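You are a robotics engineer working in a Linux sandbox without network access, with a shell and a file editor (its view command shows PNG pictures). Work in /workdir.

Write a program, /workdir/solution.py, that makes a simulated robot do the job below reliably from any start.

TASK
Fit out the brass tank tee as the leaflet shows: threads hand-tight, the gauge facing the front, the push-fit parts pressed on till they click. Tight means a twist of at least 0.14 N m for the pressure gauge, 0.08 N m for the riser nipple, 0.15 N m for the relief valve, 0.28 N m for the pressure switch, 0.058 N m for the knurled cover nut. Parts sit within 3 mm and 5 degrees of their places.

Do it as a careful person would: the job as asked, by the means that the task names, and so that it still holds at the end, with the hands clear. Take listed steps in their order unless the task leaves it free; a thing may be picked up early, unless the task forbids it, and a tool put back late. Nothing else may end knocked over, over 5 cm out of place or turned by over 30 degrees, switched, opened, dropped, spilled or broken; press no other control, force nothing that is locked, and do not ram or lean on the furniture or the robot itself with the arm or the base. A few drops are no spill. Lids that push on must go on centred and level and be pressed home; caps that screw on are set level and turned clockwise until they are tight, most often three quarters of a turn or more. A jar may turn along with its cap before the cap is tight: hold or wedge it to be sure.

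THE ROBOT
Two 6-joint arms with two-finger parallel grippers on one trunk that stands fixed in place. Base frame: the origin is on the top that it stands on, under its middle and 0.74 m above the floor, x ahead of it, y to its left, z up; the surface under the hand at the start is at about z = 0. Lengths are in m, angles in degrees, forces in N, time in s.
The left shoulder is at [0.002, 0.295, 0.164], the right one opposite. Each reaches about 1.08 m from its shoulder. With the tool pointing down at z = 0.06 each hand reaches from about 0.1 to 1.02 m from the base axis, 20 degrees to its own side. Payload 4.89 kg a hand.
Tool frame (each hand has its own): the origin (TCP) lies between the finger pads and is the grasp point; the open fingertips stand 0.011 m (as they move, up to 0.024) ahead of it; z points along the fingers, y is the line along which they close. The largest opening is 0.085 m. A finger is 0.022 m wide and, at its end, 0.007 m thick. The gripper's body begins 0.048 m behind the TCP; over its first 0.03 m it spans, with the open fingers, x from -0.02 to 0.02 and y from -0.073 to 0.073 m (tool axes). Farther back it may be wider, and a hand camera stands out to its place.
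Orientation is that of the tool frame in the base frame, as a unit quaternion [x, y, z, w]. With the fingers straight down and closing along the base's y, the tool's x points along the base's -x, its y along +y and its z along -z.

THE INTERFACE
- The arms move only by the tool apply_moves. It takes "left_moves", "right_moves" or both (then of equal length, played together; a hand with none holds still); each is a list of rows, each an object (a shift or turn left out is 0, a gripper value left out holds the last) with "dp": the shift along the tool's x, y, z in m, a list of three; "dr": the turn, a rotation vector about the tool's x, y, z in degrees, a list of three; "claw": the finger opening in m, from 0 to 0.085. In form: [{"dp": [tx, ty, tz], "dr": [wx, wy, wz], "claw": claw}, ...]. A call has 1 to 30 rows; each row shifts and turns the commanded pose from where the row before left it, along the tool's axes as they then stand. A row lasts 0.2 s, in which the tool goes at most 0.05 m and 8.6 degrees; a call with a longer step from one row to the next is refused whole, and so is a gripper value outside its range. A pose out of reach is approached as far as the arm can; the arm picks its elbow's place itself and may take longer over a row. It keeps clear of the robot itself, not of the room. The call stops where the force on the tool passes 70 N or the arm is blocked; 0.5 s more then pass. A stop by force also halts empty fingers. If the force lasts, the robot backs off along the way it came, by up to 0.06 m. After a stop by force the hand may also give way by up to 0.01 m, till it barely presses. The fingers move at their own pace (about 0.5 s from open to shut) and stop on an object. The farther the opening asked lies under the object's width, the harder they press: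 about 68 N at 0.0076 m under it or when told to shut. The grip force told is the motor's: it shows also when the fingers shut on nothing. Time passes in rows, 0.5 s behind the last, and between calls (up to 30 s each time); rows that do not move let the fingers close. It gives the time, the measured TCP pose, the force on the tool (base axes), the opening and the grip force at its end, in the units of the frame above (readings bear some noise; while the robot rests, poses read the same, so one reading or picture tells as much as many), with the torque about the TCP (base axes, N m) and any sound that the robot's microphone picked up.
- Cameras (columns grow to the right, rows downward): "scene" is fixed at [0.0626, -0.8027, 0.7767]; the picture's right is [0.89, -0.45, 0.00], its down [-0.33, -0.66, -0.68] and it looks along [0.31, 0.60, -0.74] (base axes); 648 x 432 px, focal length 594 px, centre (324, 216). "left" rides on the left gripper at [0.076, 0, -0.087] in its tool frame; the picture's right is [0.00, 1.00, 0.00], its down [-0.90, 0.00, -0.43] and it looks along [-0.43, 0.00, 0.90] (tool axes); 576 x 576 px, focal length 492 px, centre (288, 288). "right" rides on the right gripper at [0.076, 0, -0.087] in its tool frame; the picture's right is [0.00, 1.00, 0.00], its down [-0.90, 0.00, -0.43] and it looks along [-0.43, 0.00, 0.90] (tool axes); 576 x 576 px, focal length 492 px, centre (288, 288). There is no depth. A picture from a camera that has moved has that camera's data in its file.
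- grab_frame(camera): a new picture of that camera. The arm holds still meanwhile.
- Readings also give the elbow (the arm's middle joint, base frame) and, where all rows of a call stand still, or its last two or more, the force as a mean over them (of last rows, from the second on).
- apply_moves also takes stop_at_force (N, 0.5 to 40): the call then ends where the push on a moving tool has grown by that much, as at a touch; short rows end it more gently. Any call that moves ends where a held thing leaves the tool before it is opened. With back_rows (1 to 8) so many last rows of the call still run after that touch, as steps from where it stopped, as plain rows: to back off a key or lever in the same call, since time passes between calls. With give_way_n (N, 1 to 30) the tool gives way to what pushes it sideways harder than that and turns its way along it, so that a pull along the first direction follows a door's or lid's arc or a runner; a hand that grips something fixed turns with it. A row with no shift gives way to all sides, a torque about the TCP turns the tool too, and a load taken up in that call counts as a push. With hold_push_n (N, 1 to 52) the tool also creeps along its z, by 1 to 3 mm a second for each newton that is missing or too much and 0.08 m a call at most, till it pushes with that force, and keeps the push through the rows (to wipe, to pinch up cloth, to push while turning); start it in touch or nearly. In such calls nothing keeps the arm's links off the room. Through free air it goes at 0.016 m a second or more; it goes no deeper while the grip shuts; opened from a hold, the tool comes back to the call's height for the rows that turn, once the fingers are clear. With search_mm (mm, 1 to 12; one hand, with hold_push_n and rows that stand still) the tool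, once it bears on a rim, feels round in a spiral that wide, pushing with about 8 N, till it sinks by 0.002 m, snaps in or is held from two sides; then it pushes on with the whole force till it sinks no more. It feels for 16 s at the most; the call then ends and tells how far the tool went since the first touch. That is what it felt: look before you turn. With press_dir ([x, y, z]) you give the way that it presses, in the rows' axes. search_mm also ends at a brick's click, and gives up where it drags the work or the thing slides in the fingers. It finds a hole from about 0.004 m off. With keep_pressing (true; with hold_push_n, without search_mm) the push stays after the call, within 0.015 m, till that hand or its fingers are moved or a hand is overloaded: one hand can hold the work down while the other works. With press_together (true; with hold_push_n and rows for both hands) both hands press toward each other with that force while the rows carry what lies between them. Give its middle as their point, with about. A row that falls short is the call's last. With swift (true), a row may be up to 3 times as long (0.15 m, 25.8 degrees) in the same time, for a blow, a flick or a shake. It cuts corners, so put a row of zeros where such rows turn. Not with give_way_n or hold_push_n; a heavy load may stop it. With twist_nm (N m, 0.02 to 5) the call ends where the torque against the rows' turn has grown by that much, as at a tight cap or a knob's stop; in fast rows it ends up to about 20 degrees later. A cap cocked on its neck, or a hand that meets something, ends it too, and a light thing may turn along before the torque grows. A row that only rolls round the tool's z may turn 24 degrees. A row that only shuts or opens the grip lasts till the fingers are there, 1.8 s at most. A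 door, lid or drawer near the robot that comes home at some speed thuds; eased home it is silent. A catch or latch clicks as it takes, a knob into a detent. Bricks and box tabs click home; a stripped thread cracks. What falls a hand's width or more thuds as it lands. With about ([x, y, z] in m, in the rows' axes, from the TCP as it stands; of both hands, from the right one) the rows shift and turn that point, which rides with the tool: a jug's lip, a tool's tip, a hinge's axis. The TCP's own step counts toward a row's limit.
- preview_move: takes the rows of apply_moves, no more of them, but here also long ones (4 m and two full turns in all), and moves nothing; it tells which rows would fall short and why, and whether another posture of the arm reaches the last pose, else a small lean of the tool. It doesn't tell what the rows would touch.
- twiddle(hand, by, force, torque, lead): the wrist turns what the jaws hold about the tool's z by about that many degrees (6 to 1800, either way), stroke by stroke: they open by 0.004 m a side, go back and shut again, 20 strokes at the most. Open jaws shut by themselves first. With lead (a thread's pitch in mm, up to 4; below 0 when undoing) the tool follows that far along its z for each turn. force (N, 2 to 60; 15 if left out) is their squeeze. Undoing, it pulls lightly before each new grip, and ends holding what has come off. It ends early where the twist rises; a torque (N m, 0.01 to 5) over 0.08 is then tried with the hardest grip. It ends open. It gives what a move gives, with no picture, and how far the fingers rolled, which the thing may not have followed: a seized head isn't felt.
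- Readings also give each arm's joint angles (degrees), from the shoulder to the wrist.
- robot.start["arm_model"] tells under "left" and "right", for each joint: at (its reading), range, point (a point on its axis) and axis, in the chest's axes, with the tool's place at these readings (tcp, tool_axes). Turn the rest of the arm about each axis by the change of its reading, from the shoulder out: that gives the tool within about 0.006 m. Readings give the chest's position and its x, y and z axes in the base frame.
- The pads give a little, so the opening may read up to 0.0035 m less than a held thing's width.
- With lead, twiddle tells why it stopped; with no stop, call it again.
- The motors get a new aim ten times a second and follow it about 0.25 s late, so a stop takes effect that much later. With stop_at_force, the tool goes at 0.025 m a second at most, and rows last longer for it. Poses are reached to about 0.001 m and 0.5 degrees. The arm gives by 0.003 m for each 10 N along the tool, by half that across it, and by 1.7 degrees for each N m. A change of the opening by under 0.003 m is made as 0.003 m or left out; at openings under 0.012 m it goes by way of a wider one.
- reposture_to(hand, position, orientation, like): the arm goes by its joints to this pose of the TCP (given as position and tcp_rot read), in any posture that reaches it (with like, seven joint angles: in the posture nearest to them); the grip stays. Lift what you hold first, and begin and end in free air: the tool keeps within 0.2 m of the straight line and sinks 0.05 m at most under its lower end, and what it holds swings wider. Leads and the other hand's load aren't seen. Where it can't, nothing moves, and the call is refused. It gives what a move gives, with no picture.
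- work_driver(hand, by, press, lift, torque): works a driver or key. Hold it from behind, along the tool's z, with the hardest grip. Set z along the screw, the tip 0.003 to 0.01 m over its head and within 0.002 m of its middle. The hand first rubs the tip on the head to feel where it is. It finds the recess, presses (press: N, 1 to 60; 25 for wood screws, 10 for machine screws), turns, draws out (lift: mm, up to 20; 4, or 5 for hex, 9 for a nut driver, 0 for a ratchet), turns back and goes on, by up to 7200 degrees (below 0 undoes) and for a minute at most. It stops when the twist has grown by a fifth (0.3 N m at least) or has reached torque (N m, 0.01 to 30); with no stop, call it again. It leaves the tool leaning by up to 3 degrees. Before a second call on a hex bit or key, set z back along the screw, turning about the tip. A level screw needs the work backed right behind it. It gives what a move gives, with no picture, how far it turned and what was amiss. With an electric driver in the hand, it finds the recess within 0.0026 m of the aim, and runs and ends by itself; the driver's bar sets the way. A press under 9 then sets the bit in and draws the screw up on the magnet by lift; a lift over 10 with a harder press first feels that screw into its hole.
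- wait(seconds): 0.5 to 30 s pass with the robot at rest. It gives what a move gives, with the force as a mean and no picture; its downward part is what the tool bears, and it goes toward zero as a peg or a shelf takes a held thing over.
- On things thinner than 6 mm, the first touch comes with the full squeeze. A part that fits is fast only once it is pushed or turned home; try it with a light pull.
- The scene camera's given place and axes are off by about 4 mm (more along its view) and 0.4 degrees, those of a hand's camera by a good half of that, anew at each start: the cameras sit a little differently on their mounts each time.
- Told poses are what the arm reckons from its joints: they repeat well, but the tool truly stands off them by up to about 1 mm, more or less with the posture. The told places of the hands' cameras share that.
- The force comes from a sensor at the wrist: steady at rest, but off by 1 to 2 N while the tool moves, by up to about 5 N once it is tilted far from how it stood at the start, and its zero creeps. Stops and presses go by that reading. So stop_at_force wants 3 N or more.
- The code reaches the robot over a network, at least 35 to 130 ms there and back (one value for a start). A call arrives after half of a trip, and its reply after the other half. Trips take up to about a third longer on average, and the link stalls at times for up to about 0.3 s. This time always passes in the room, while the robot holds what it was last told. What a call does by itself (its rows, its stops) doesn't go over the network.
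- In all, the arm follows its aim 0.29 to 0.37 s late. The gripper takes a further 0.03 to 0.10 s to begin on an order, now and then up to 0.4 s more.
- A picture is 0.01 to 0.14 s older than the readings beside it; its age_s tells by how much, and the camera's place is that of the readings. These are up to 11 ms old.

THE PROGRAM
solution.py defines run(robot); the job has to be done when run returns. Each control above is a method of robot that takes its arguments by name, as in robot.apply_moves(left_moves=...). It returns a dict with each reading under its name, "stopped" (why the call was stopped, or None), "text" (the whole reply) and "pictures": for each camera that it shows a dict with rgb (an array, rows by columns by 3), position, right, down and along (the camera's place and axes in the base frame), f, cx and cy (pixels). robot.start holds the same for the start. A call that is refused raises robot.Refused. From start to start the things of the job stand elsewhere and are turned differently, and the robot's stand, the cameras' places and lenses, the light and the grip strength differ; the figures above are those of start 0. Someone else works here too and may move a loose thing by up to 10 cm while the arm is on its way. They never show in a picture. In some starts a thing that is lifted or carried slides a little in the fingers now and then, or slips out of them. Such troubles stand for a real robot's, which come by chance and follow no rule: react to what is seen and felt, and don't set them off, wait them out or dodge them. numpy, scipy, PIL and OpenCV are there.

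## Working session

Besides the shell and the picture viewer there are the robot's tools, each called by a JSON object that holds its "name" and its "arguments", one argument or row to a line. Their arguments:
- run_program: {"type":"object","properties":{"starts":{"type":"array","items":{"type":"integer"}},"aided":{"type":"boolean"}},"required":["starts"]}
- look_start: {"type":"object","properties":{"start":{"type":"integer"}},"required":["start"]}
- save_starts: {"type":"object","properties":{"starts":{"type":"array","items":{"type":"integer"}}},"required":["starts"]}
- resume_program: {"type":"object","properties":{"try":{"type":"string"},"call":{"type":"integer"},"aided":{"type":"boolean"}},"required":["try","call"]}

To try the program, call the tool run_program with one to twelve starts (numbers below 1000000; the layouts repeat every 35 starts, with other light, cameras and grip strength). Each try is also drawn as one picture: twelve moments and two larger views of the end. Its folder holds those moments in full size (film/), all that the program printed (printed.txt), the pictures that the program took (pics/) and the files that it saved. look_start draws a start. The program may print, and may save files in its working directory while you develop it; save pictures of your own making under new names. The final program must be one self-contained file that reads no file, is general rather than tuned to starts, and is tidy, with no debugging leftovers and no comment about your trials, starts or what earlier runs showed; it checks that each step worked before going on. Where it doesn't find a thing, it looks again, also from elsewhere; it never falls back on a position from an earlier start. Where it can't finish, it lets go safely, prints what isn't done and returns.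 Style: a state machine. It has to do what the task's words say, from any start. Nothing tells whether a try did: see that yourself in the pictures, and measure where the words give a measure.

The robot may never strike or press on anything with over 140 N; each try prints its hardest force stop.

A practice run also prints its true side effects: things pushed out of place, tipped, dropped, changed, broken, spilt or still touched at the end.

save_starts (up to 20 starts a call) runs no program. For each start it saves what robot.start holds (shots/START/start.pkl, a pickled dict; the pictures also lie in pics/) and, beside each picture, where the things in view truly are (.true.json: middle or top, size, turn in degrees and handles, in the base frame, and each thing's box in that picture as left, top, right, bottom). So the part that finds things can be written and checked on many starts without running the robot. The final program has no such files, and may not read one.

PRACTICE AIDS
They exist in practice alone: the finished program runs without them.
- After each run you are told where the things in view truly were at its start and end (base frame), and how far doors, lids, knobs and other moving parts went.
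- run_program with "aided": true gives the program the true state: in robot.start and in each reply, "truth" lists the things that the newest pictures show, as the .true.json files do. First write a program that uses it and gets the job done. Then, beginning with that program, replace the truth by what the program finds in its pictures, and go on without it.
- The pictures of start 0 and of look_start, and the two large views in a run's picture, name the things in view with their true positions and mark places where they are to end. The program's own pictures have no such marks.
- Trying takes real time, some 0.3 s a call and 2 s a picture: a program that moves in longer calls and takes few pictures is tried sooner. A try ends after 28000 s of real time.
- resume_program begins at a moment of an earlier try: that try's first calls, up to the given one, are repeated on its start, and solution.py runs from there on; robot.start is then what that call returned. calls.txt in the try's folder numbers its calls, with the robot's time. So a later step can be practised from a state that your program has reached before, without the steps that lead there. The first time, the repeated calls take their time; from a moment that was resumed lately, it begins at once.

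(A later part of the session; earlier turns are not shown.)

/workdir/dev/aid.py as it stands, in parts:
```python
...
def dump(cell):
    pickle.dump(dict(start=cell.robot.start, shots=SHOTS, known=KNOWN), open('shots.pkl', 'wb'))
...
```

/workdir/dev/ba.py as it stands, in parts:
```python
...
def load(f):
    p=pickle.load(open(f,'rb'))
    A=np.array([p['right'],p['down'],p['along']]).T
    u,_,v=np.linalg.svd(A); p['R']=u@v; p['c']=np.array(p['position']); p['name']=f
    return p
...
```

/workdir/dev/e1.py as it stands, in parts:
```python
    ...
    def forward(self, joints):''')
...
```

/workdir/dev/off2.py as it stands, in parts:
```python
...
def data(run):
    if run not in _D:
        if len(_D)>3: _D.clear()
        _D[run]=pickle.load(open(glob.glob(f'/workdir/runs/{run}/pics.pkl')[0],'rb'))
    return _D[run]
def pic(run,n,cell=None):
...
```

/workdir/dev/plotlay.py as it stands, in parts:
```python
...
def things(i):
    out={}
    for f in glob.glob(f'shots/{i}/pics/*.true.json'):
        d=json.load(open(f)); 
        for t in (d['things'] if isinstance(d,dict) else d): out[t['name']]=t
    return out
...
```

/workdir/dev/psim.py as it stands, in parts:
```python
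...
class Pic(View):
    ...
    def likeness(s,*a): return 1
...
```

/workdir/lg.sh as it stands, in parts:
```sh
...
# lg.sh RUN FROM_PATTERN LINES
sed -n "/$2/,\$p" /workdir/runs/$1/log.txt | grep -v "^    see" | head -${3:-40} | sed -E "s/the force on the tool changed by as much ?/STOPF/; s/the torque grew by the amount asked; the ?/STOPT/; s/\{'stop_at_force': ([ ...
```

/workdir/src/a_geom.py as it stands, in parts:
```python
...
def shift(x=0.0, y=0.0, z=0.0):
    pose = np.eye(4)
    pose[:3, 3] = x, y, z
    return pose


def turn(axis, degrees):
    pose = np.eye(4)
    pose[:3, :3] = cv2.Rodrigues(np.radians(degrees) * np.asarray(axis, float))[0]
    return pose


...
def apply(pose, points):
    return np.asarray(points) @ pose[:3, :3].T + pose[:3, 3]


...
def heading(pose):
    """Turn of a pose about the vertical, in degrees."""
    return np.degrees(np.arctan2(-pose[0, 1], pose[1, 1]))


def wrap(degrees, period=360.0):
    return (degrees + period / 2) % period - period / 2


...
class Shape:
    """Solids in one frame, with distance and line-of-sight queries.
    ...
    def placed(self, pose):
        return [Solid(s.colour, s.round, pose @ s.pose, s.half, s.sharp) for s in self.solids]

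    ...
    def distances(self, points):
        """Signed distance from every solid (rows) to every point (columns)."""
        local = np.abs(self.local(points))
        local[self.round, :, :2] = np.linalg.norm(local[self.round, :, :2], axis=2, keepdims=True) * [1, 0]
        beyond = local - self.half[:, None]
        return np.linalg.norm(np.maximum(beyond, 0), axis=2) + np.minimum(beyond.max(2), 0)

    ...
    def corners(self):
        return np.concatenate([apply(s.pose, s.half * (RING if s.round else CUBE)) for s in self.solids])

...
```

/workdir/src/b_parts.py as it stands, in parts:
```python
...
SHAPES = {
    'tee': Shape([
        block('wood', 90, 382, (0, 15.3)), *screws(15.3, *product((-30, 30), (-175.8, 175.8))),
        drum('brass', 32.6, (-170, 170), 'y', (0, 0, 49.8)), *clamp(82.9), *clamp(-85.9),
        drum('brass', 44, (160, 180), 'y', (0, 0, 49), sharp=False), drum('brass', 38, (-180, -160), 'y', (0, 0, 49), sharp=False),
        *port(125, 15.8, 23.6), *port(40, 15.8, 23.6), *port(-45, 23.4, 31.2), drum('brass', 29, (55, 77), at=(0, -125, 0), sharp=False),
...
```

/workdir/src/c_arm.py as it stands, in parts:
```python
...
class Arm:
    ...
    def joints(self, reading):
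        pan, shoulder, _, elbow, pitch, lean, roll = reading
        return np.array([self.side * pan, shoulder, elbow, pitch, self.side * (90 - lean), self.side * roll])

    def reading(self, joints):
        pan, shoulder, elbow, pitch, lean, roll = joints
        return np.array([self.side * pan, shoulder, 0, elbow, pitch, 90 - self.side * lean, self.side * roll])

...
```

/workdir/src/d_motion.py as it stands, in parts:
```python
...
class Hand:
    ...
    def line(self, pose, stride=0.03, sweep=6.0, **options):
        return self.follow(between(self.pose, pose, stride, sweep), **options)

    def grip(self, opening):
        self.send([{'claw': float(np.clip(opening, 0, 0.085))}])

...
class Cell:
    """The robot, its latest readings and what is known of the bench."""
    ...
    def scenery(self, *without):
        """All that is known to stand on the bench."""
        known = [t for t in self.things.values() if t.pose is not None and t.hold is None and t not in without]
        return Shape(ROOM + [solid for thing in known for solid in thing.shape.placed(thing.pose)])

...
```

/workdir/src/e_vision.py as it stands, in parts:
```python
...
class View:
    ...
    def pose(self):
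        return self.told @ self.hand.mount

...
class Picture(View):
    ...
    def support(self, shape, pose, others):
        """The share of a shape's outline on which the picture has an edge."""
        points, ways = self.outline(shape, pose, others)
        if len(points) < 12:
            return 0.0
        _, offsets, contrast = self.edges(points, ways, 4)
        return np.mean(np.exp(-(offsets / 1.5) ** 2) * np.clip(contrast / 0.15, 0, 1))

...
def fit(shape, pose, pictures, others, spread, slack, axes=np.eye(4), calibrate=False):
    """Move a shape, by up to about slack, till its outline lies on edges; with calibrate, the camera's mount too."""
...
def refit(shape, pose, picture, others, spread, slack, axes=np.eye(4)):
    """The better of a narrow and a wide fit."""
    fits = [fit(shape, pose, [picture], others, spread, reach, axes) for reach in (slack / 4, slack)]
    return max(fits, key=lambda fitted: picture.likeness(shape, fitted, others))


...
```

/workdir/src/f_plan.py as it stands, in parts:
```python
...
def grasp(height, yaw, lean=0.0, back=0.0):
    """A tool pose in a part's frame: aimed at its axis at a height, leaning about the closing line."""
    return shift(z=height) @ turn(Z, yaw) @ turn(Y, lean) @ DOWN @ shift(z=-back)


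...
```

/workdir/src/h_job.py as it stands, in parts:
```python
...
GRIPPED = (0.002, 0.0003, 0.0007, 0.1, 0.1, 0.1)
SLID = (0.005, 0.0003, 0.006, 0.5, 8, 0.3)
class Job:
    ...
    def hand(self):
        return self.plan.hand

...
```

View /workdir/runs/041_start44/film/09_864s.png

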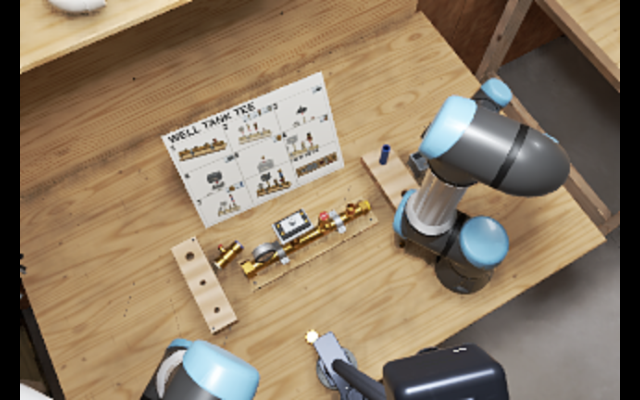

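```bash
cd /workdir/dev; python3 off2.py 330 3 041_start44 46::f 47::f 52::f 041_start63 53::f 54::f 59::f; cat drop.py
```

```text
# practice drops: each part is let go once on its way, then found and stood up again
PATIENCE = 7; LIMIT = 5000; DROPPED = set(); FIT = set(); SKIP = set(); RNG = []
@wrapped(Cell, 'call')
def _(old, cell, tool, **k):
    if time.time() - T0 > LIMIT: say('TIME IS UP'); raise TimeoutError
    return old(cell, tool, **k)
@wrapped(Hand, 'run')
def _(old, hand, legs):
    if hand.load and hand.load.name not in DROPPED and legs:
        RNG[:] = RNG or [np.random.default_rng(int(abs(hand.cell.robot.start['right_position'][0]) * 1e4) + SEED)]
        DROPPED.add(hand.load.name); cut = RNG[0].integers(1, sum(map(len, legs)) + 1); part = []
        for leg in legs:
            if cut > 0: part.append(leg[:cut]); cut -= len(leg)
        old(hand, part); say('DROP', hand.load.name, ps(hand.pose))
        load, hand.load = hand.load, None; hand.grip(hand.opening + 0.012); hand.cell.call('wait', seconds=1); hand.load = load; hand.grip(0)
        return
    return old(hand, legs)
@wrapped(Job, 'pick')
def _(old, job):
    if job.plan.final and job.step.part in DROPPED and job.step.part not in FIT:
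        say('RECOVERED', job.step.part, job.tries[job.step.part], ps(job.thing.pose), tr(job.step.part)); return skip(job)
    return old(job)
def skip(job):
    job.steps.pop(0); job.tried = []
    return job.find if job.steps else job.finish
@wrapped(Job, 'find')
def _(old, job):
    if job.step.part in SKIP: return skip(job)
    if job.tries[job.step.part] >= PATIENCE:
        say('GAVE UP', job.step.part, tr(job.step.part)); return skip(job)
    return old(job)
def seat(job):
    step, T = job.step, np.eye(4)
    while True:
        T = shift(*step.seat) @ T
        if step.base == 'tee': return job.cell.things['tee'].pose @ T
        step = next(s for s in STEPS if s.part == step.base)
Job.seat = property(seat); SEED = 0
@wrapped(G, 'agreed')
def _(old, shape, poses, pictures, others):
    t = time.time(); r = old(shape, poses, pictures, others)
    say('    agreed', [p.n for p in pictures], [f'{l:.2f} {ps(p)}' for l, p in r[:2]], f'{time.time() - t:.1f}s'); return r
```

View /workdir/viz/m.png

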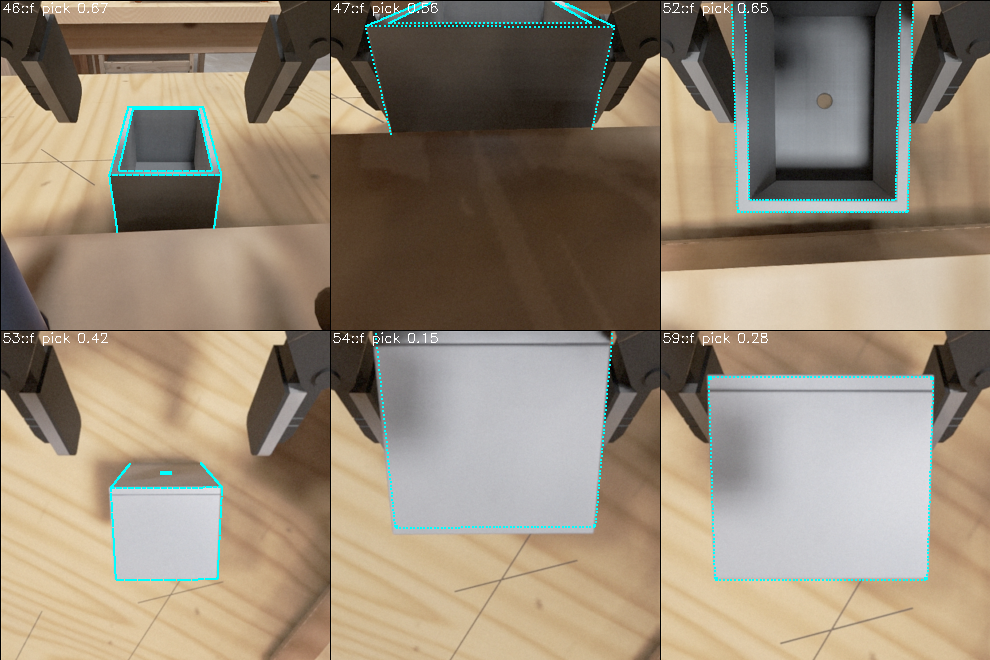

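```bash
cd /workdir; cat mk.sh; cat > dev/exp1.py <<'E'

def run(robot):
    cell = Cell(robot); hand = cell.hands[1]
    t = next(t for t in robot.start['truth'] if t['name'] == 'switch cover')
    P = shift(*t['centre'][:2]) @ turn(Z, t['yaw'] + 90)
    yaw = min((90, 270), key=lambda y: abs(wrap(heading(P) + y - heading(hand.pose))))
    hand.line(P @ grasp(0.15, yaw))
    for h, lean in ((0.045, 0), (0.035, 0), (0.03, 0), (0.026, 0), (0.022, 0), (0.028, 30)):
        hand.grip(0.074); hand.line(P @ grasp(h, yaw, lean), 0.01)
        for w in (0.055, 0.052, 0):
            hand.grip(w); print(h, lean, w, hand.opening, hand.reading('grasp_force'), cell.reply['stopped'], [l for l in cell.reply['text'].split('\n') if 'left_' not in l and 'right_' not in l and not l.startswith(('t:', 'chest', 'stop'))])
    hand.grip(0.074); hand.line(P @ grasp(0.15, yaw))
E
./mk.sh dev/exp1.py
```

```text
#!/bin/bash
cd /workdir; cat src/[a-h]_*.py "$@" > solution.py; python3 -m py_compile solution.py
```

{"name": "run_program", "arguments": {
  "starts": [44],
  "aided": true
}}

```text
start 44: the program ran to its end; ended at 44 s after 33 calls; force stops 0; side effects: none; picture: runs/042_start44/film.png
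truly, at the start (base frame, m): switch cover middle [0.489, -0.531, 0.026], turned -117.0 degrees; pressure gauge middle [0.267, 0.19, 0.067], turned -90.0 degrees; relief valve middle [0.423, 0.19, 0.067], turned -90.0 degrees; riser nipple middle [0.346, 0.19, 0.057], turned -90.0 degrees; pressure switch middle [0.296, -0.39, 0.064], turned -90.0 degrees; push-fit ball valve middle [0.394, 0.105, 0.019], turned -162.0 degrees; blue pipe stub middle [0.411, -0.39, 0.061], turned -90.0 degrees; push-fit end cap middle [0.093, 0.015, 0.016], turned 22.0 degrees; leaflet middle [0.572, -0.094, 0.133], turned -94.0 degrees
truly, at the end (base frame, m): switch cover middle [0.49, -0.532, 0.026], turned -117.0 degrees; pressure gauge middle [0.267, 0.19, 0.067], turned -90.0 degrees; relief valve middle [0.423, 0.19, 0.067], turned -90.0 degrees; riser nipple middle [0.346, 0.19, 0.057], turned -90.0 degrees; pressure switch middle [0.296, -0.39, 0.064], turned -90.0 degrees; push-fit ball valve middle [0.394, 0.105, 0.019], turned -162.0 degrees; blue pipe stub middle [0.411, -0.39, 0.061], turned -90.0 degrees; push-fit end cap middle [0.093, 0.015, 0.016], turned 22.0 degrees; leaflet middle [0.572, -0.094, 0.133], turned -94.0 degrees
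0.045 0 0.055 0.056 2.8 None ["right joints allow a turn about the tool's z of: [270.0, -80.0]"]
0.045 0 0.052 0.056 17.1 None ["right joints allow a turn about the tool's z of: [270.0, -80.0]"]
0.045 0 0 0.056 47.9 None ["right joints allow a turn about the tool's z of: [270.0, -80.0]"]
0.035 0 0.055 0.056 3.5 None ["right joints allow a turn about the tool's z of: [270.0, -80.0]"]
0.035 0 0.052 0.056 17.0 None ["right joints allow a turn about the tool's z of: [270.0, -80.0]"]
0.035 0 0 0.056 46.9 None ["right joints allow a turn about the tool's z of: [270.0, -80.0]"]
0.03 0 0.055 0.056 4.4 None ["right joints allow a turn about the tool's z of: [270.0, -80.0]"]
0.03 0 0.052 0.056 16.7 None ["right joints allow a turn about the tool's z of: [270.0, -80.0]"]
0.03 0 0 0.056 47.0 None ["right joints allow a turn about the tool's z of: [270.0, -80.0]"]
0.026 0 0.055 0.056 4.2 None ["right joints allow a turn about the tool's z of: [270.0, -80.0]"]
0.026 0 0.052 0.056 17.0 None ["right joints allow a turn about the tool's z of: [270.0, -80.0]"]
0.026 0 0 0.056 46.5 None ["right joints allow a turn about the tool's z of: [270.0, -80.0]"]
0.022 0 0.055 0.0575 18.8 None ["right joints allow a turn about the tool's z of: [270.0, -80.0]"]
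0.022 0 0.052 0.0575 28.5 None ["right joints allow a turn about the tool's z of: [270.0, -80.0]"]
0.022 0 0 0.058 47.8 None ["right joints allow a turn about the tool's z of: [270.0, -80.0]"]
0.028 30 0.055 0.0612 26.5 None ["right joints allow a turn about the tool's z of: [250.0, -90.0]"]
0.028 30 0.052 0.0612 46.4 None ["right joints allow a turn about the tool's z of: [250.0, -90.0]"]
0.028 30 0 0.0612 45.9 None ["right joints allow a turn about the tool's z of: [250.0, -90.0]"]
```

```bash
cd /workdir; for r in 44 90; do grep -B9 -A16 "SETBACK check" runs/041_start$r/log.txt | grep -v "^    see" | sed -E "s/the force on the tool changed by as much ?/STOPF/; s/the torque grew by the amount asked; the ?/STOPT/; s/, /,/g; s/ +/ /g; s/'//g" | cut -c1-190; echo ----; done; cd dev; python3 armchk.py 041_start63 041_start65
```

```text
 . l {twist_nm: 0.22399999999999998} p[0.3161,0.0244,0.1352] r-165.9 F[2.8,-1.8,0.2] M0.03 w0.0228 
 . l {twist_nm: 0.22399999999999998} p[0.3158,0.0258,0.1346] r-165.7 F[0.9,-0.7,-0.1] M0.03 w0.0228 
 . l {twist_nm: 0.22399999999999998} p[0.3165,0.0255,0.1346] r-27.3 F[-0.1,-0.5,0.1] M0.07 w0.0228 
 . l {twist_nm: 0.22399999999999998} p[0.3166,0.0254,0.1345] r-49.9 F[0.1,-0.3,0.1] M-0.05 w0.0232 STOPT
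 . l {twist_nm: 1.0} p[0.3166,0.0254,0.1345] r-49.9 F[-0.4,-0.4,-0.2] M0.24 w0.0232 
 . l {twist_nm: 1.0} p[0.3166,0.0254,0.1345] r-49.9 F[-0.6,-0.6,0.3] M0.58 w0.0232 
release gauge left t=254 real=340 lag-0.3 h1.5 w0.0232
check gauge left t=257 real=343 
 fit 23 L0.25 s0.67 [0.3 0.6 0. ] [ 0. -0. 0.1] [316.2 26.1 72. ] y0.1 up[0. 0. 1.] true [0.317,0.025,0.11] y0 t0 z0.072
SETBACK check it does not sit in its place true [0.317,0.025,0.11] y0 t0 z0.072
recover gauge left t=257 real=346 
find gauge left t=261 real=351 
choose_grip gauge None t=261 real=351 
 plan True grip [ 0. 0. 61.] y90.0 up[ 0. 0. -1.] goal [315.9 25.5 72. ] y0.0 up[0. 0. 1.]
pick gauge right t=261 real=351 
 fit 24 L0.46 s0.66 [-0.1 -5.1 0. ] [-0. -0. 1.3] [316. 25.1 72. ] y0.5 up[0. 0. 1.] true [0.317,0.025,0.11] y0 t0 z0.072
 fit 25 L0.47 s0.59 [ 0.2 -0.3 -0. ] [ 0. 0. -0.2] [316.2 24.8 72. ] y0.2 up[0. 0. 1.] true [0.317,0.025,0.11] y0 t0 z0.072
 . r {stop_at_force: 12} p[0.3163,0.024,0.134] r-45.2 F[-0.3,-1.1,1.0] M0.07 w0.0228 STOPF
tighten gauge right t=285 real=379 lag0.1 h1.0 w0.0228
 . r {twist_nm: 0.22399999999999998} p[0.3164,0.0237,0.1343] r-45.1 F[0.1,-0.6,0.6] M-0.05 w0.0232 STOPT
 . r {twist_nm: 1.0} p[0.3164,0.0237,0.1343] r-45.1 F[0.2,-0.8,0.2] M0.23 w0.0232 
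 . r {twist_nm: 1.0} p[0.3164,0.0237,0.1343] r-45.1 F[0.1,-0.9,0.3] M0.61 w0.0232 
release gauge right t=294 real=392 lag-0.2 h1.3 w0.0232
check gauge right t=296 real=394 
 fit 26 L0.48 s0.67 [ 0. -0.6 0. ] [-0. -0. 0.3] [315.9 24.9 72. ] y0.3 up[0. 0. 1.] true [0.317,0.025,0.11] y0 t0 z0.072
find nipple right t=296 real=396 
----
 . l {twist_nm: 0.22399999999999998} p[0.2659,0.025,0.1346] r-166.4 F[-0.7,-4.3,0.4] M0.04 w0.0228 
 . l {twist_nm: 0.22399999999999998} p[0.2664,0.0261,0.1341] r-166.2 F[1.2,3.0,0.4] M0.05 w0.0228 
 . l {twist_nm: 0.22399999999999998} p[0.2668,0.0253,0.1348] r-22.6 F[0.1,-0.4,0.6] M0.1 w0.0228 
 . l {twist_nm: 0.22399999999999998} p[0.2668,0.0252,0.1347] r-45.5 F[0.2,-0.2,0.4] M-0.05 w0.0232 STOPT
 . l {twist_nm: 1.0} p[0.2668,0.0252,0.1347] r-45.5 F[-0.1,-0.2,0.3] M0.25 w0.0232 
 . l {twist_nm: 1.0} p[0.2668,0.0252,0.1347] r-45.5 F[-0.3,-0.5,0.5] M0.61 w0.0232 
release gauge left t=287 real=397 lag-0.5 h1.7 w0.0232
check gauge left t=290 real=400 
 fit 26 L0.25 s0.67 [0.5 0.6 0. ] [ 0. -0. 0.1] [266. 25.9 72. ] y0.2 up[0. 0. 1.] true [0.266,0.025,0.11] y0 t0 z0.072
SETBACK check it does not sit in its place true [0.266,0.025,0.11] y0 t0 z0.072
recover gauge left t=290 real=402 
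find gauge left t=294 real=406 
choose_grip gauge None t=294 real=406 
 plan True grip [ 0. 0. 61.] y90.0 up[ 0. 0. -1.] goal [265.6 25.3 72. ] y0.1 up[-0. 0. 1.]
pick gauge right t=294 real=406 
 fit 27 L0.51 s0.66 [-0.7 -4.5 0. ] [-0. -0. 1.4] [265.3 24.8 72. ] y0.7 up[-0. 0. 1.] true [0.266,0.025,0.11] y0 t0 z0.072
 fit 28 L0.50 s0.59 [ 0.2 -0.1 -0. ] [ 0. 0. -0.6] [265.5 24.7 72. ] y0.2 up[-0. 0. 1.] true [0.266,0.025,0.11] y0 t0 z0.072
 . r {stop_at_force: 12} p[0.2662,0.0237,0.1335] r-40.9 F[-0.1,-0.3,0.2] M0.02 w0.0228 STOPF
tighten gauge right t=318 real=432 lag-0.0 h0.5 w0.0228
 . r {twist_nm: 0.22399999999999998} p[0.2661,0.0237,0.1336] r-40.4 F[-0.7,0.0,-0.1] M-0.07 w0.0232 STOPT
 . r {twist_nm: 1.0} p[0.2661,0.0237,0.1336] r-40.4 F[-0.7,-0.2,-0.1] M0.01 w0.0232 
 . r {twist_nm: 1.0} p[0.2661,0.0237,0.1336] r-40.4 F[-0.5,-0.8,-0.1] M0.55 w0.0232 
release gauge right t=327 real=443 lag-0.5 h0.6 w0.0232
check gauge right t=330 real=447 
 fit 29 L0.49 s0.65 [-0.1 -0.7 0. ] [-0. -0. 0.1] [265.5 24.6 72. ] y0.2 up[0. 0. 1.] true [0.266,0.025,0.11] y0 t0 z0.072
find nipple right t=330 real=449 
----
041_start63 left robot's body 0.005 [83.7, 37.5, 0.0, 84.7, 122.1, 90.1, 69.9]
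     [(32, 'tool', 0), (35, 'tool', 8), (66, 'elbow', 6)] [(61, 'tool', 'w1'), (76, 'w3', 'fore'), (110, 'tool', 'fore')] knuckle [ 0.118 -0.168  0.292] tcp [ 0.003 -0.28   0.05 ]
041_start65 right None None [-68.1, -29.6, 0.0, 111.4, 80.5, 102.4, -3.4]
     [(125, 'upper', 8), (148, 'w1', 7), (155, 'elbow', 6)] [(59, 'tool', 'w1'), (74, 'w3', 'fore'), (94, 'tool', 'fore')] knuckle [ 0.133 -0.583  0.589] tcp [ 0.238 -0.642  0.351]
```

```bash
cd /workdir; grep -B8 -A8 '!!' runs/041_start65/log.txt | cut -c1-330; cat dev/armchk.py; head -30 runs/041_start65/printed.txt
```

```text
look_around gauge None t=0 real=0 
    !! ['stopped in row 2 (right hand): the arm was blocked (upper arm on something outside); the commanded pose is now the measured one'] [-19.8, -20.0, 0.0, 105.0, 85.1, 90.2, 0.0] [-68.1, -29.6, 0.0, 111.4, 80.5, 102.4, -3.4] 0.0852
    . r {} p[0.2378, -0.6424, 0.3512] r-3.4 F[-0.2, 0.0, 0.4] M0.01 w0.0852 the arm was blocked (upper arm on someth ['stops so far: 2']
SETBACK look_around the right arm did not get there: stopped in row 2 (right hand): the arm was blocked (upper arm on something outside); the commanded pose is now the measured one true [0.216, 0.19, 0.067] y0 t0 z0.029
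recover gauge None t=19 real=17 
look_around gauge None t=19 real=17 
    see tee 2 ['0.51 [ 268 -102]', '0.21 [ 259 -273]'] 0.9s
    see tee 3 ['0.49 [ 267 -101]', '0.29 [ 267 -268]', '0.17 [267 -88]'] 3.2s
  located tee 3 [ 267.2 -100.5   -0. ] y-0.2 up[ 0. -0.  1.] 
    see leaflet 0 ['0.27 [506 -28]', '0.26 [519 -73]', '0.23 [651 -22]'] 0.4s
from off2 import *
import re
NAMES='col sho upper elbow fore w1 w2 w3 tool'.split()
def rows(runs):
    for run in runs:
        cell,P=pic(run,5)
        for l in open(f'/workdir/runs/{run}/log.txt'):
            if '!!' in l:
                m_=re.findall(r'\[(-?\d[^\]]*)\]',l)
                if len(m_)<2: continue
                L,R=[eval('['+x+']') for x in m_[-2:]]
                yield run,cell,l,L,R,float(l.split()[-1])
for run,cell,l,L,R,w in rows(sys.argv[1:]):
    h=cell.hands[0 if ('left hand' in l) else 1]; o=h.other
    jh,jo=(L,R) if h.name=='left' else (R,L)
    c,r=h.balls(h.arm.joints(jh),min(w,.085)); c=c[0]; link=np.r_[h.arm.link,np.full(len(r)-len(h.arm.link),8)]
    c2,r2=o.balls(o.arm.joints(jo),.085); c2=c2[0]
    why=re.search(r'(forearm on|robot.s body|other arm)',l); why=why and why.group(1); short=re.search(r'short by ([\d.]+)',l)
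    print(run,h.name,why,short and short.group(1),jh)
    if why=='other arm':
        d=np.linalg.norm(c[:,None]-c2,axis=2)-r[:,None]-r2
        res=sorted((d[link==a][:,link==b].min(),NAMES[a],NAMES[b]) for a in range(9) for b in range(9))[:3]
        print('    ',[(round(x*1000),a,b) for x,a,b in res])
    else:
        D=Shape(ROOM).distances(c)-r
        res=sorted((D[k][link==a].min(),NAMES[a],k) for a in range(2,9) for k in range(len(ROOM)))[:3]
        d=np.linalg.norm(c[:,None]-c,axis=2)-r[:,None]-r
        res2=sorted((d[link==a][:,link==b].min(),NAMES[a],NAMES[b]) for a in range(9) for b in range(9) if a>b+2)[:3]
        print('    ',[(round(x*1000),a,b) for x,a,b in res],[(round(x*1000),a,b) for x,a,b in res2],'knuckle',c[link==4][-1].round(3),'tcp',h.arm.forward(h.arm.joints(jh))[0][0][:3,3].round(3))
pressure gauge: the right arm did not get there: stopped in row 2 (right hand): the arm was blocked (upper arm on something outside); the commanded pose is now the measured one
ball valve: the valve slipped out of the fingers
All parts are fitted.
```

```bash
cd /workdir; grep -n -B7 -A3 'SETBACK' runs/041_start214/log.txt | grep -v "^[0-9]*-    see" | sed -E "s/the force on the tool changed by as much ?/STOPF/; s/the torque grew by the amount asked; the ?/STOPT/; s/, /,/g; s/ +/ /g; s/'//g; s/^[0-9]+[-:]//" | cut -c1-175
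```

```text
pick nut right t=1003 real=1224 
 fit 57 L0.67 s0.74 [-0.6 -0. 0. ] [ 0. -0. 0.] [ 308.7 -692.5 0. ] y-14.4 up[0. 0. 1.] true [0.309,-0.693,0.008] y35 t0 z0.0
 fit 58 L0.67 s0.75 [0.1 0.3 0. ] [ 0. -0. 0.] [ 308.8 -692.2 0. ] y-14.4 up[0. 0. 1.] true [0.309,-0.693,0.008] y35 t0 z0.0
carry nut right t=1022 real=1241 lag255.6 h-173.0 w0.0149
 fit 59 L0.26 s0.38 [ 0.2 -0.1 -0.1] [-0. 0. -0.] [ 315.9 -110.1 315. ] y90.1 up[0. 0. 1.] true [0.317,-0.11,0.326] y142 t0 z0.318
 fit 59 L0.26 s0.36 [-0.3 0.1 -0.3] [ 0.1 -11.3 0. ] [ 316.2 -109.7 315.2] y89.6 up[ 0.1 -0.17 0.98] true [0.317,-0.11,0.326] y142 t0 z0.318
 fit 59 L0.15 s0.31 [ 1.9 -0.1 -4.6] [-0.1 -6.5 -0. ] [ 314.5 -111. 312.5] y90.0 up[ 0.06 -0.1 0.99] true [0.317,-0.11,0.326] y142 t0 z0.318
SETBACK carry it does not sit right in the fingers true [0.317,-0.11,0.326] y142 t0 z0.318
recover nut right t=1034 real=1259 lag0.1 h70.9 w0.0149
carry nut right t=1034 real=1259 lag0.1 h70.9 w0.0149
 fit 60 L0.27 s0.40 [ 0.4 0.1 -0.1] [0. 0. 0.] [ 316. -110.2 314.9] y90.1 up[0. 0. 1.] true [0.317,-0.11,0.326] y142 t0 z0.318
 fit 60 L0.27 s0.41 [ 5.2 0.2 -13.4] [ 0.1 -17.8 0. ] [ 311.8 -112.6 328.2] y88.9 up[ 0.15 -0.27 0.95] true [0.317,-0.11,0.326] y142 t0 z0.318
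 fit 60 L0.23 s0.43 [ 1.7 -0.3 -8.3] [ -0.2 -12.1 -0. ] [ 315. -111.3 316.1] y89.6 up[ 0.11 -0.18 0.98] true [0.317,-0.11,0.326] y142 t0 z0.318
SETBACK carry it does not sit right in the fingers true [0.317,-0.11,0.326] y142 t0 z0.318
recover nut right t=1036 real=1262 lag0.1 h70.8 w0.0149
carry nut right t=1036 real=1262 lag104.5 h314.8 w0.0149
 . r {} p[0.4197,-0.5777,0.1532] r4.8 F[1.0,-0.5,-0.7] M0.05 w0.0 the held thing left the tool; the comman [heard: thud]
SETBACK carry the nut slipped out of the fingers true [0.439,-0.521,0.008] y73 t0 z0.0
recover nut right t=1040 real=1268 
find nut right t=1041 real=1269 
--
choose_grip valve None t=1294 real=1603 
 plan False grip [-1.1 10.3 13.2] y95.8 up[0.94 0. 0.34] goal [507.5 408.5 17.2] y-168.1 up[-0.1 0.99 -0.01]
pick valve left t=1294 real=1603 
 fit 70 L0.60 s0.71 [-0.1 -0.3 0.7] [-0.3 -0.8 0.1] [179.4 239.1 17.8] y153.2 up[-0.1 0.99 -0.02] true [0.141,0.256,0.019] y167 t90 z-0.011
 fit 71 L0.48 s0.64 [-0.1 -0. -1.4] [ 0.1 1.1 -0.2] [179.4 239.1 16.4] y163.8 up[-0.1 1. -0. ] true [0.141,0.256,0.019] y167 t90 z-0.011
carry valve left t=1311 real=1618 lag333.4 h70.5 w0.0337
 . l {} p[0.4879,0.3967,0.0985] r0.2 F[0.0,-0.9,-1.0] M-0.03 w0.0 the held thing left the tool; the comman [heard: thud]
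SETBACK carry the valve slipped out of the fingers true [0.432,0.322,0.027] y-179 t90 z-0.005
recover valve left t=1314 real=1621 
find valve left t=1318 real=1624 
--
choose_grip valve None t=1432 real=1761 
 plan True grip [ 2. 0. 77.2] y0.2 up[ 0.17 0. -0.98] goal [ 315.8 -274.8 83. ] y-0.1 up[0. 0. 1.]
pick valve right t=1432 real=1761 
 fit 81 L0.43 s0.69 [ 0.2 -0.7 0. ] [-0. -0. 0.1] [164.2 2.5 -0. ] y149.9 up[-0. -0. 1.] true [0.171,-0.001,0.041] y150 t0 z0.0
 fit 82 L0.55 s0.84 [ 0.2 -0. -0. ] [ 0. -0. 0.3] [164.4 2.5 -0. ] y150.2 up[-0. -0. 1.] true [0.171,-0.001,0.041] y150 t0 z0.0
carry valve right t=1451 real=1779 lag150.0 h-10.4 w0.0343
 . r {} p[0.1659,0.0096,0.3353] r-86.0 F[1.1,-1.2,-1.1] M0.03 w0.0 the held thing left the tool; the comman [heard: thud]
SETBACK carry the valve slipped out of the fingers true [0.084,-0.064,0.026] y-79 t89 z-0.01
recover valve right t=1454 real=1784 
find valve right t=1455 real=1785 
--
carry valve left t=1668 real=2037 lag102.5 h88.0 w0.0340
 fit 93 L0.17 s0.33 [-0.3 0.1 0.1] [ 0. 0. -0.] [364. 350. 70.4] y-180.0 up[-0. 0. 1.] true [0.37,0.358,0.109] y179 t31 z0.059
 fit 93 L0.19 s0.29 [-0.5 0.4 2.3] [-0.1 4.2 0. ] [363.2 351.9 69.4] y-180.0 up[-0.02 0.07 1. ] true [0.37,0.358,0.109] y179 t31 z0.059
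 fit 93 L0.21 s0.33 [-3.6 0.4 5.1] [-0.1 -1. -0. ] [362.2 355.6 63.7] y-179.9 up[ 0. -0.01 1. ] true [0.37,0.358,0.109] y179 t31 z0.059
set_down valve left t=1681 real=2055 lag0.0 h50.1 w0.0340
 . l {stop_at_force: 4} p[0.3678,0.338,0.0764] r145.7 F[3.6,-0.1,-4.2] M0.43 w0.034 STOPF
 fit 94 L0.03 s0.24 [0.4 1. 0. ] [-0. 0. -2.1] [364.5 351.1 0.1] y177.9 up[0. 0. 1.] true [0.304,0.284,0.019] y-77 t90 z-0.011
SETBACK set_down the valve is no longer where it was true [0.304,0.284,0.019] y-77 t90 z-0.011
recover valve left t=1689 real=2067 
find valve left t=1694 real=2071 
--
check pipe right t=1908 real=2289 
 fit 110 L0.49 s0.94 [0.1 0.2 0. ] [-0. 0. 0.] [ 315.9 -274.6 140. ] y45.3 up[-0. 0. 1.] true [0.316,-0.275,0.195] y46 t0 z0.14
find cap right t=1908 real=2290 
choose_grip cap None t=1908 real=2290 
 plan True grip [ 0. 0. 27.] y63.0 up[ 0. 0. -1.] goal [ 315.8 -274.8 225. ] y-44.7 up[0. 0. 1.]
pick cap right t=1908 real=2291 
 fit 111 L0.01 s0.14 [-0.4 0.3 -0. ] [ 0. -0. -0.] [ 89.4 -82.1 0. ] y12.0 up[0. 0. 1.] true [0.032,-0.077,0.016] y152 t0 z0.0
SETBACK pick the cap is no longer where it was true [0.032,-0.077,0.016] y152 t0 z0.0
recover cap right t=1915 real=2296 
find cap right t=1919 real=2299 
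```

```bash
cd /workdir/dev; cat > t6.py <<'E'
from off2 import *
cell,P=pic('041_start65',12)
h=cell.hands[1]; print(h.arm.side,h.arm.foot,h.arm.shoulder_offset)
d=data('041_start65'); print(d['start']['right_joint angles'],d['start']['left_joint angles'])
for rd in (d['start']['right_joint angles'],[-68.1, -29.6, 0.0, 111.4, 80.5, 102.4, -3.4]):
    c=h.arm.forward(h.arm.joints(rd))[1][0]; print(c[h.arm.link==1], c[h.arm.link==2][0])
    for n,t in cell.things.items():
        if t.pose is not None: print(n, round(1000*(Shape(t.shape.placed(t.pose)).distances(c[h.arm.link==1]).min()-0.062)),end='; ')
    print()
print(cell.things['switch'].pose[:3,3])
for p in d['pics'][:5]: print(p['hand'],p['reply']['t'],p['reply']['right_joint angles'])
E
python3 t6.py; head -12 ../runs/041_start65/calls.txt | tr '\n' ';'; python3 off2.py 330 3 041_start214 59 60 93 041_start44 23::r 24::r 041_start90 26::r
```

```text
1.0 [ 0.06   -0.4199  0.164 ] 0.13802885
[163.7, -89.2, 0.0, 100.9, 11.6, 89.9, 163.7] [29.5, 22.0, 0.0, 68.6, 90.6, 90.0, 29.5]
[[ 0.0484 -0.4596  0.164 ]
 [ 0.0375 -0.4967  0.164 ]
 [ 0.0267 -0.5338  0.164 ]
 [ 0.0158 -0.5709  0.164 ]] [ 0.0722 -0.5673  0.1647]
tee 222; left rack 576; right rack 128; leaflet 443; gauge 583; nipple 628; relief 651; switch 146; pipe 253; 
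[[ 0.0984 -0.4045  0.164 ]
 [ 0.1343 -0.39    0.164 ]
 [ 0.1701 -0.3756  0.164 ]
 [ 0.206  -0.3612  0.164 ]] [ 0.1783 -0.3441  0.2102]
tee 75; left rack 468; right rack 64; leaflet 270; gauge 467; nipple 491; relief 503; switch 13; pipe 94; 
[ 0.2482 -0.3905  0.02  ]
left 0.0 [163.7, -89.2, 0.0, 100.9, 11.6, 89.9, 163.7]
right 0.0 [163.7, -89.2, 0.0, 100.9, 11.6, 89.9, 163.7]
left 31.4 [-35.1, -19.9, 0.0, 105.0, 85.0, 90.0, 0.1]
right 37.4 [-2.2, -24.1, 0.0, 106.5, 77.1, 81.8, -122.3]
right 43.6 [-0.2, -18.4, 0.0, 77.9, 64.6, 81.2, -59.9]
1 0.9 s apply_moves;2 4.1 s apply_moves;3 9.0 s apply_moves;4 10.4 s apply_moves;5 11.3 s apply_moves;6 18.3 s reposture_to;7 19.3 s apply_moves;8 20.4 s apply_moves;9 21.6 s apply_moves;10 22.5 s apply_moves;11 25.2 s apply_moves;12 31.4 s apply_moves;
```

View /workdir/viz/m.png

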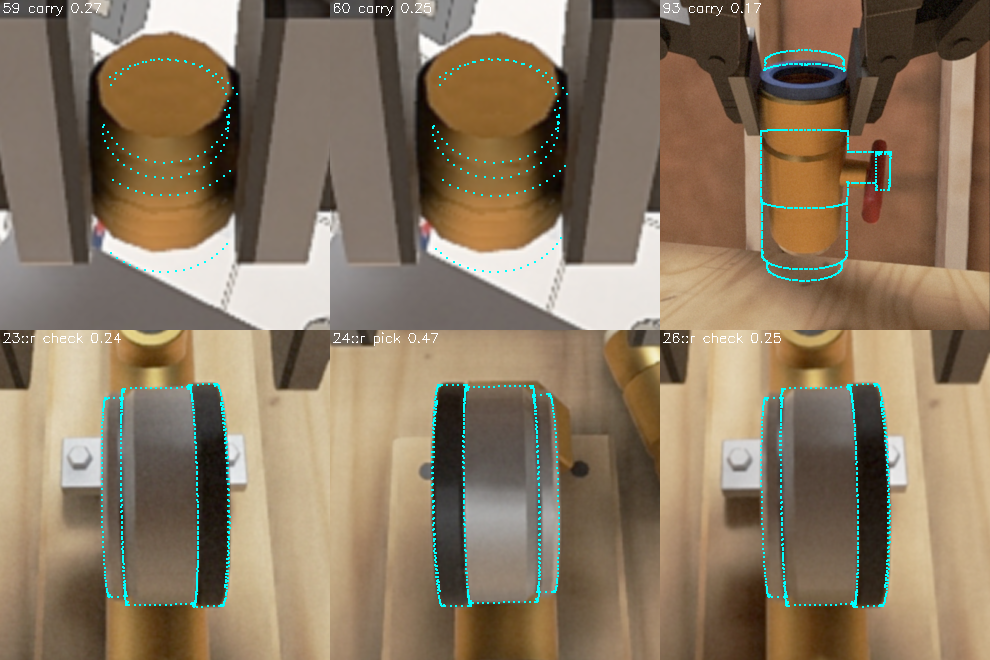

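```bash
cd /workdir; ls runs/041_start65/film runs/041_start65/pics | head -30; python3 - <<'E'
import cv2,glob,numpy as np
fs=sorted(glob.glob('/workdir/runs/041_start65/film/*.png'))[:2]
cv2.imwrite('/workdir/viz/m.png',np.hstack([cv2.imread(f) for f in fs]))
E
```

```text
runs/041_start65/film:
00_0s.png
01_44s.png
02_93s.png
03_153s.png
04_221s.png
05_310s.png
06_481s.png
07_669s.png
08_872s.png
09_1027s.png
10_1208s.png
11_1389s.png

runs/041_start65/pics:
000_left.json
000_left.png
000_right.json
000_right.png
000_scene.json
000_scene.png
022_left.json
022_left.png
025_right.json
025_right.png
028_right.json
028_right.png
030_right.json
030_right.png
033_right.json
```

View /workdir/viz/m.png

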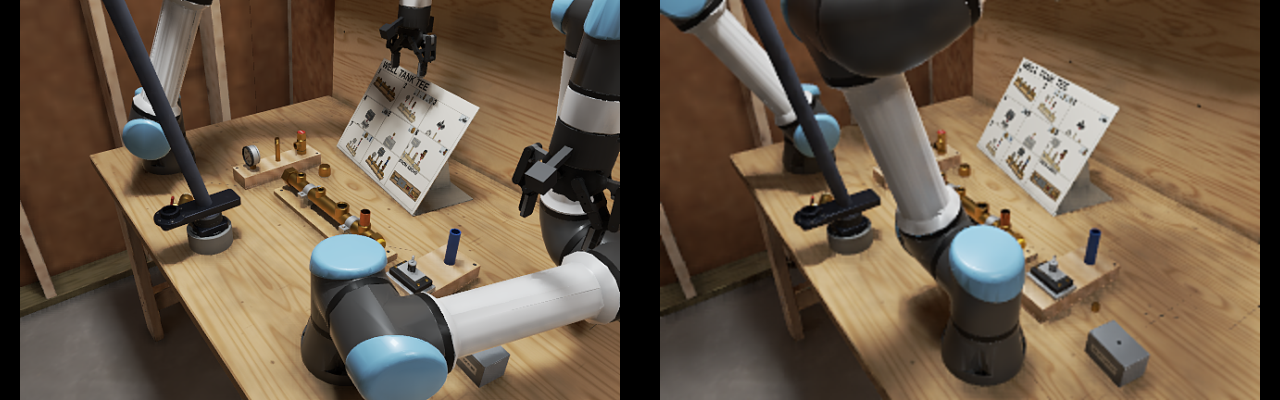

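```bash
cd /workdir/dev; ls ../runs/*/pics.pkl | wc -l; du -sh ../runs; cat > t7.py <<'E'
from off2 import *
import os
out=[]
for f in sorted(glob.glob('/workdir/runs/*/pics.pkl')):
    run=f.split('/')[-2]
    try: d=data(run)
    except Exception as e: continue
    for n,p in enumerate(d['pics']):
        s=p.get('state')
        if s and s[0]=='carry' and s[1] in p['known'] and p['things'][s[1]][1] is not None:
            cell,P=pic(run,n); t=cell.things[s[1]]; pose=P.tool@t.hold; k=p['known'][s[1]]
            mid=(t.shape.corners.min(0)+t.shape.corners.max(0))/2
            e=(np.array(k['centre'])-apply(pose,mid))@P.tool[:3,:3]*1000; tilt=np.degrees(np.arccos(np.clip(pose[2,2],-1,1)))
            O=cell.scenery(); sup=P.support(t.shape,pose,O)
            out.append((run,n,s[1],e,k['tilt']-tilt,sup))
pickle.dump(out,open('carries.pkl','wb')); print(len(out))
for part in SHAPES:
    E=[o for o in out if o[2]==part]
    if E: print(part,len(E),'med e',np.median([o[3] for o in E],0).round(1),'sup',np.percentile([o[5] for o in E],(5,50)).round(2))
    for o in E:
        if abs(o[3][2]-np.median([q[3][2] for q in E]))>2.2 or abs(o[4])>4 or abs(o[3][0])>3 and part not in('valve','relief','gauge'): print('    ',o[0],o[1],o[3].round(1),round(o[4]),round(o[5],2))
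E
timeout 550 python3 t7.py
```

```text
50
3.4G	../runs
254
gauge 40 med e [-0.1  1.9  0.4] sup [0.3  0.42]
     024_start108 22 [-0.1 -2.   6. ] 1 0.41
     030_start48 101 [-0. -2.  8.] 1 0.25
     041_start73 25 [-1.1  2.1  7.7] 0 0.43
nipple 32 med e [-0.2  0.   0.1] sup [0.25 0.56]
relief 36 med e [-0.4  0.   0.6] sup [0.33 0.42]
     024_start72 39 [-2.  -0.3 10. ] 1 0.35
     041_start63 35 [-0.2 -1.1  3. ] 0 0.4
switch 30 med e [ 0.2 -0.   0.3] sup [0.25 0.37]
     024_start36 46 [-0.8 -0.1  4.3] 0 0.27
     027_start108 40 [-1.4  0.1  3.3] 0 0.25
     027_start48 72 [-1.2 -0.7  5.8] 0 0.26
     030_start108 40 [ 0.4 -0.5 18.1] 0 0.25
     030_start39 37 [ 0.6 -0.   5. ] 1 0.33
     030_start48 113 [ 1.4 -0.1  6.1] 1 0.27
     038_start45 129 [-1.  -0.  -0.1] 6 0.42
     040_start38 45 [-1.9 -0.2  6.1] 7 0.26
     041_start73 37 [ 0.2 -0.3  4.7] 0 0.33
cover 24 med e [0.4 0.  0.6] sup [0.19 0.35]
     022_start8 63 [-1.3  0.   5.3] 0 0.22
     039_start52 44 [-1.2 -0.1  7.3] 0 0.24
     041_start214 55 [-0.9  0.1 11.4] 1 0.19
     041_start73 41 [1.2 0.8 5.4] 0 0.2
nut 23 med e [ 0.4 -0.1  0.8] sup [0.26 0.36]
     041_start214 59 [-0.8 -0.5 -3.1] 0 0.39
     041_start214 60 [-0.6 -0.2 -3.2] 0 0.36
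     041_start90 48 [ 2.5 -0.1  5.2] 1 0.35
valve 42 med e [-0.2  0.   0.3] sup [0.31 0.42]
     039_start52 52 [ 0.7 -0.6  1.8] 4 0.37
     041_start214 93 [-2.4 -0.   8.4] 31 0.34
     041_start73 53 [-0.3 -0.7  5.8] 2 0.35
pipe 14 med e [ 0.2  0.2 -0.3] sup [0.25 0.63]
cap 13 med e [-0.1 -0.1  0. ] sup [0.28 0.34]
```

```bash
cd /workdir/dev; cp -r ../src src_v041; cat > t8.py <<'E'
from off2 import *
out=pickle.load(open('carries.pkl','rb'))
def old(shape,P,O,hold,spin):
    fits=[refit(shape, shift(z=-sunk) @ P.tool@hold, P, O, np.add(spread, spin), slack, P.tool) for sunk, spread, slack in ((0, GRIPPED, 0.003), (0, SLID, 0.008), (0.007, SLID, 0.008))]
    return fits[np.argmax([P.likeness(shape, pose, O) + 0.08 * (pose is fits[0]) for pose in fits])]
res=[]
k0,k1=int(sys.argv[1]),int(sys.argv[2])
for run,n,part,e0,dt,sup in out[k0::k1]:
    if int(run[:3])<27: continue
    cell,P=pic(run,n); t=cell.things[part]; shape=t.shape; O=cell.scenery(); k=P.meta['known'][part]
    spin=[0,0,0,0,0,8*shape.sided]; mid=(shape.corners.min(0)+shape.corners.max(0))/2
    def info(pose): return dict(pose=pose,e=(np.array(k['centre'])-apply(pose,mid))@P.tool[:3,:3]*1000,dt=k['tilt']-np.degrees(np.arccos(np.clip(pose[2,2],-1,1))),L=P.likeness(shape,pose,O),s=P.support(shape,pose,O))
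    T=time.time(); r=dict(run=run,n=n,part=part,old=info(old(shape,P,O,t.hold,spin)),first=info(refit(shape,P.tool@t.hold,P,O,np.add(GRIPPED,spin),.003,P.tool)))
    r['more']={(z,a):info(fit(shape,P.tool@shift(z=z)@turn(Y,a)@t.hold,[P],O,np.add((0.003,0.0003,0.003,0.5,5,0.3),spin),.003,P.tool)) for z in (-.004,0,.004,.008,.012,.017) for a in (0,-15,15,-30,30)}
    r['t']=time.time()-T; res.append(r)
pickle.dump(res,open(f'carries{k0}.res','wb'))
E
(timeout 570 python3 t8.py 0 2 & timeout 570 python3 t8.py 1 2; wait)
```

```text
(no output)
```

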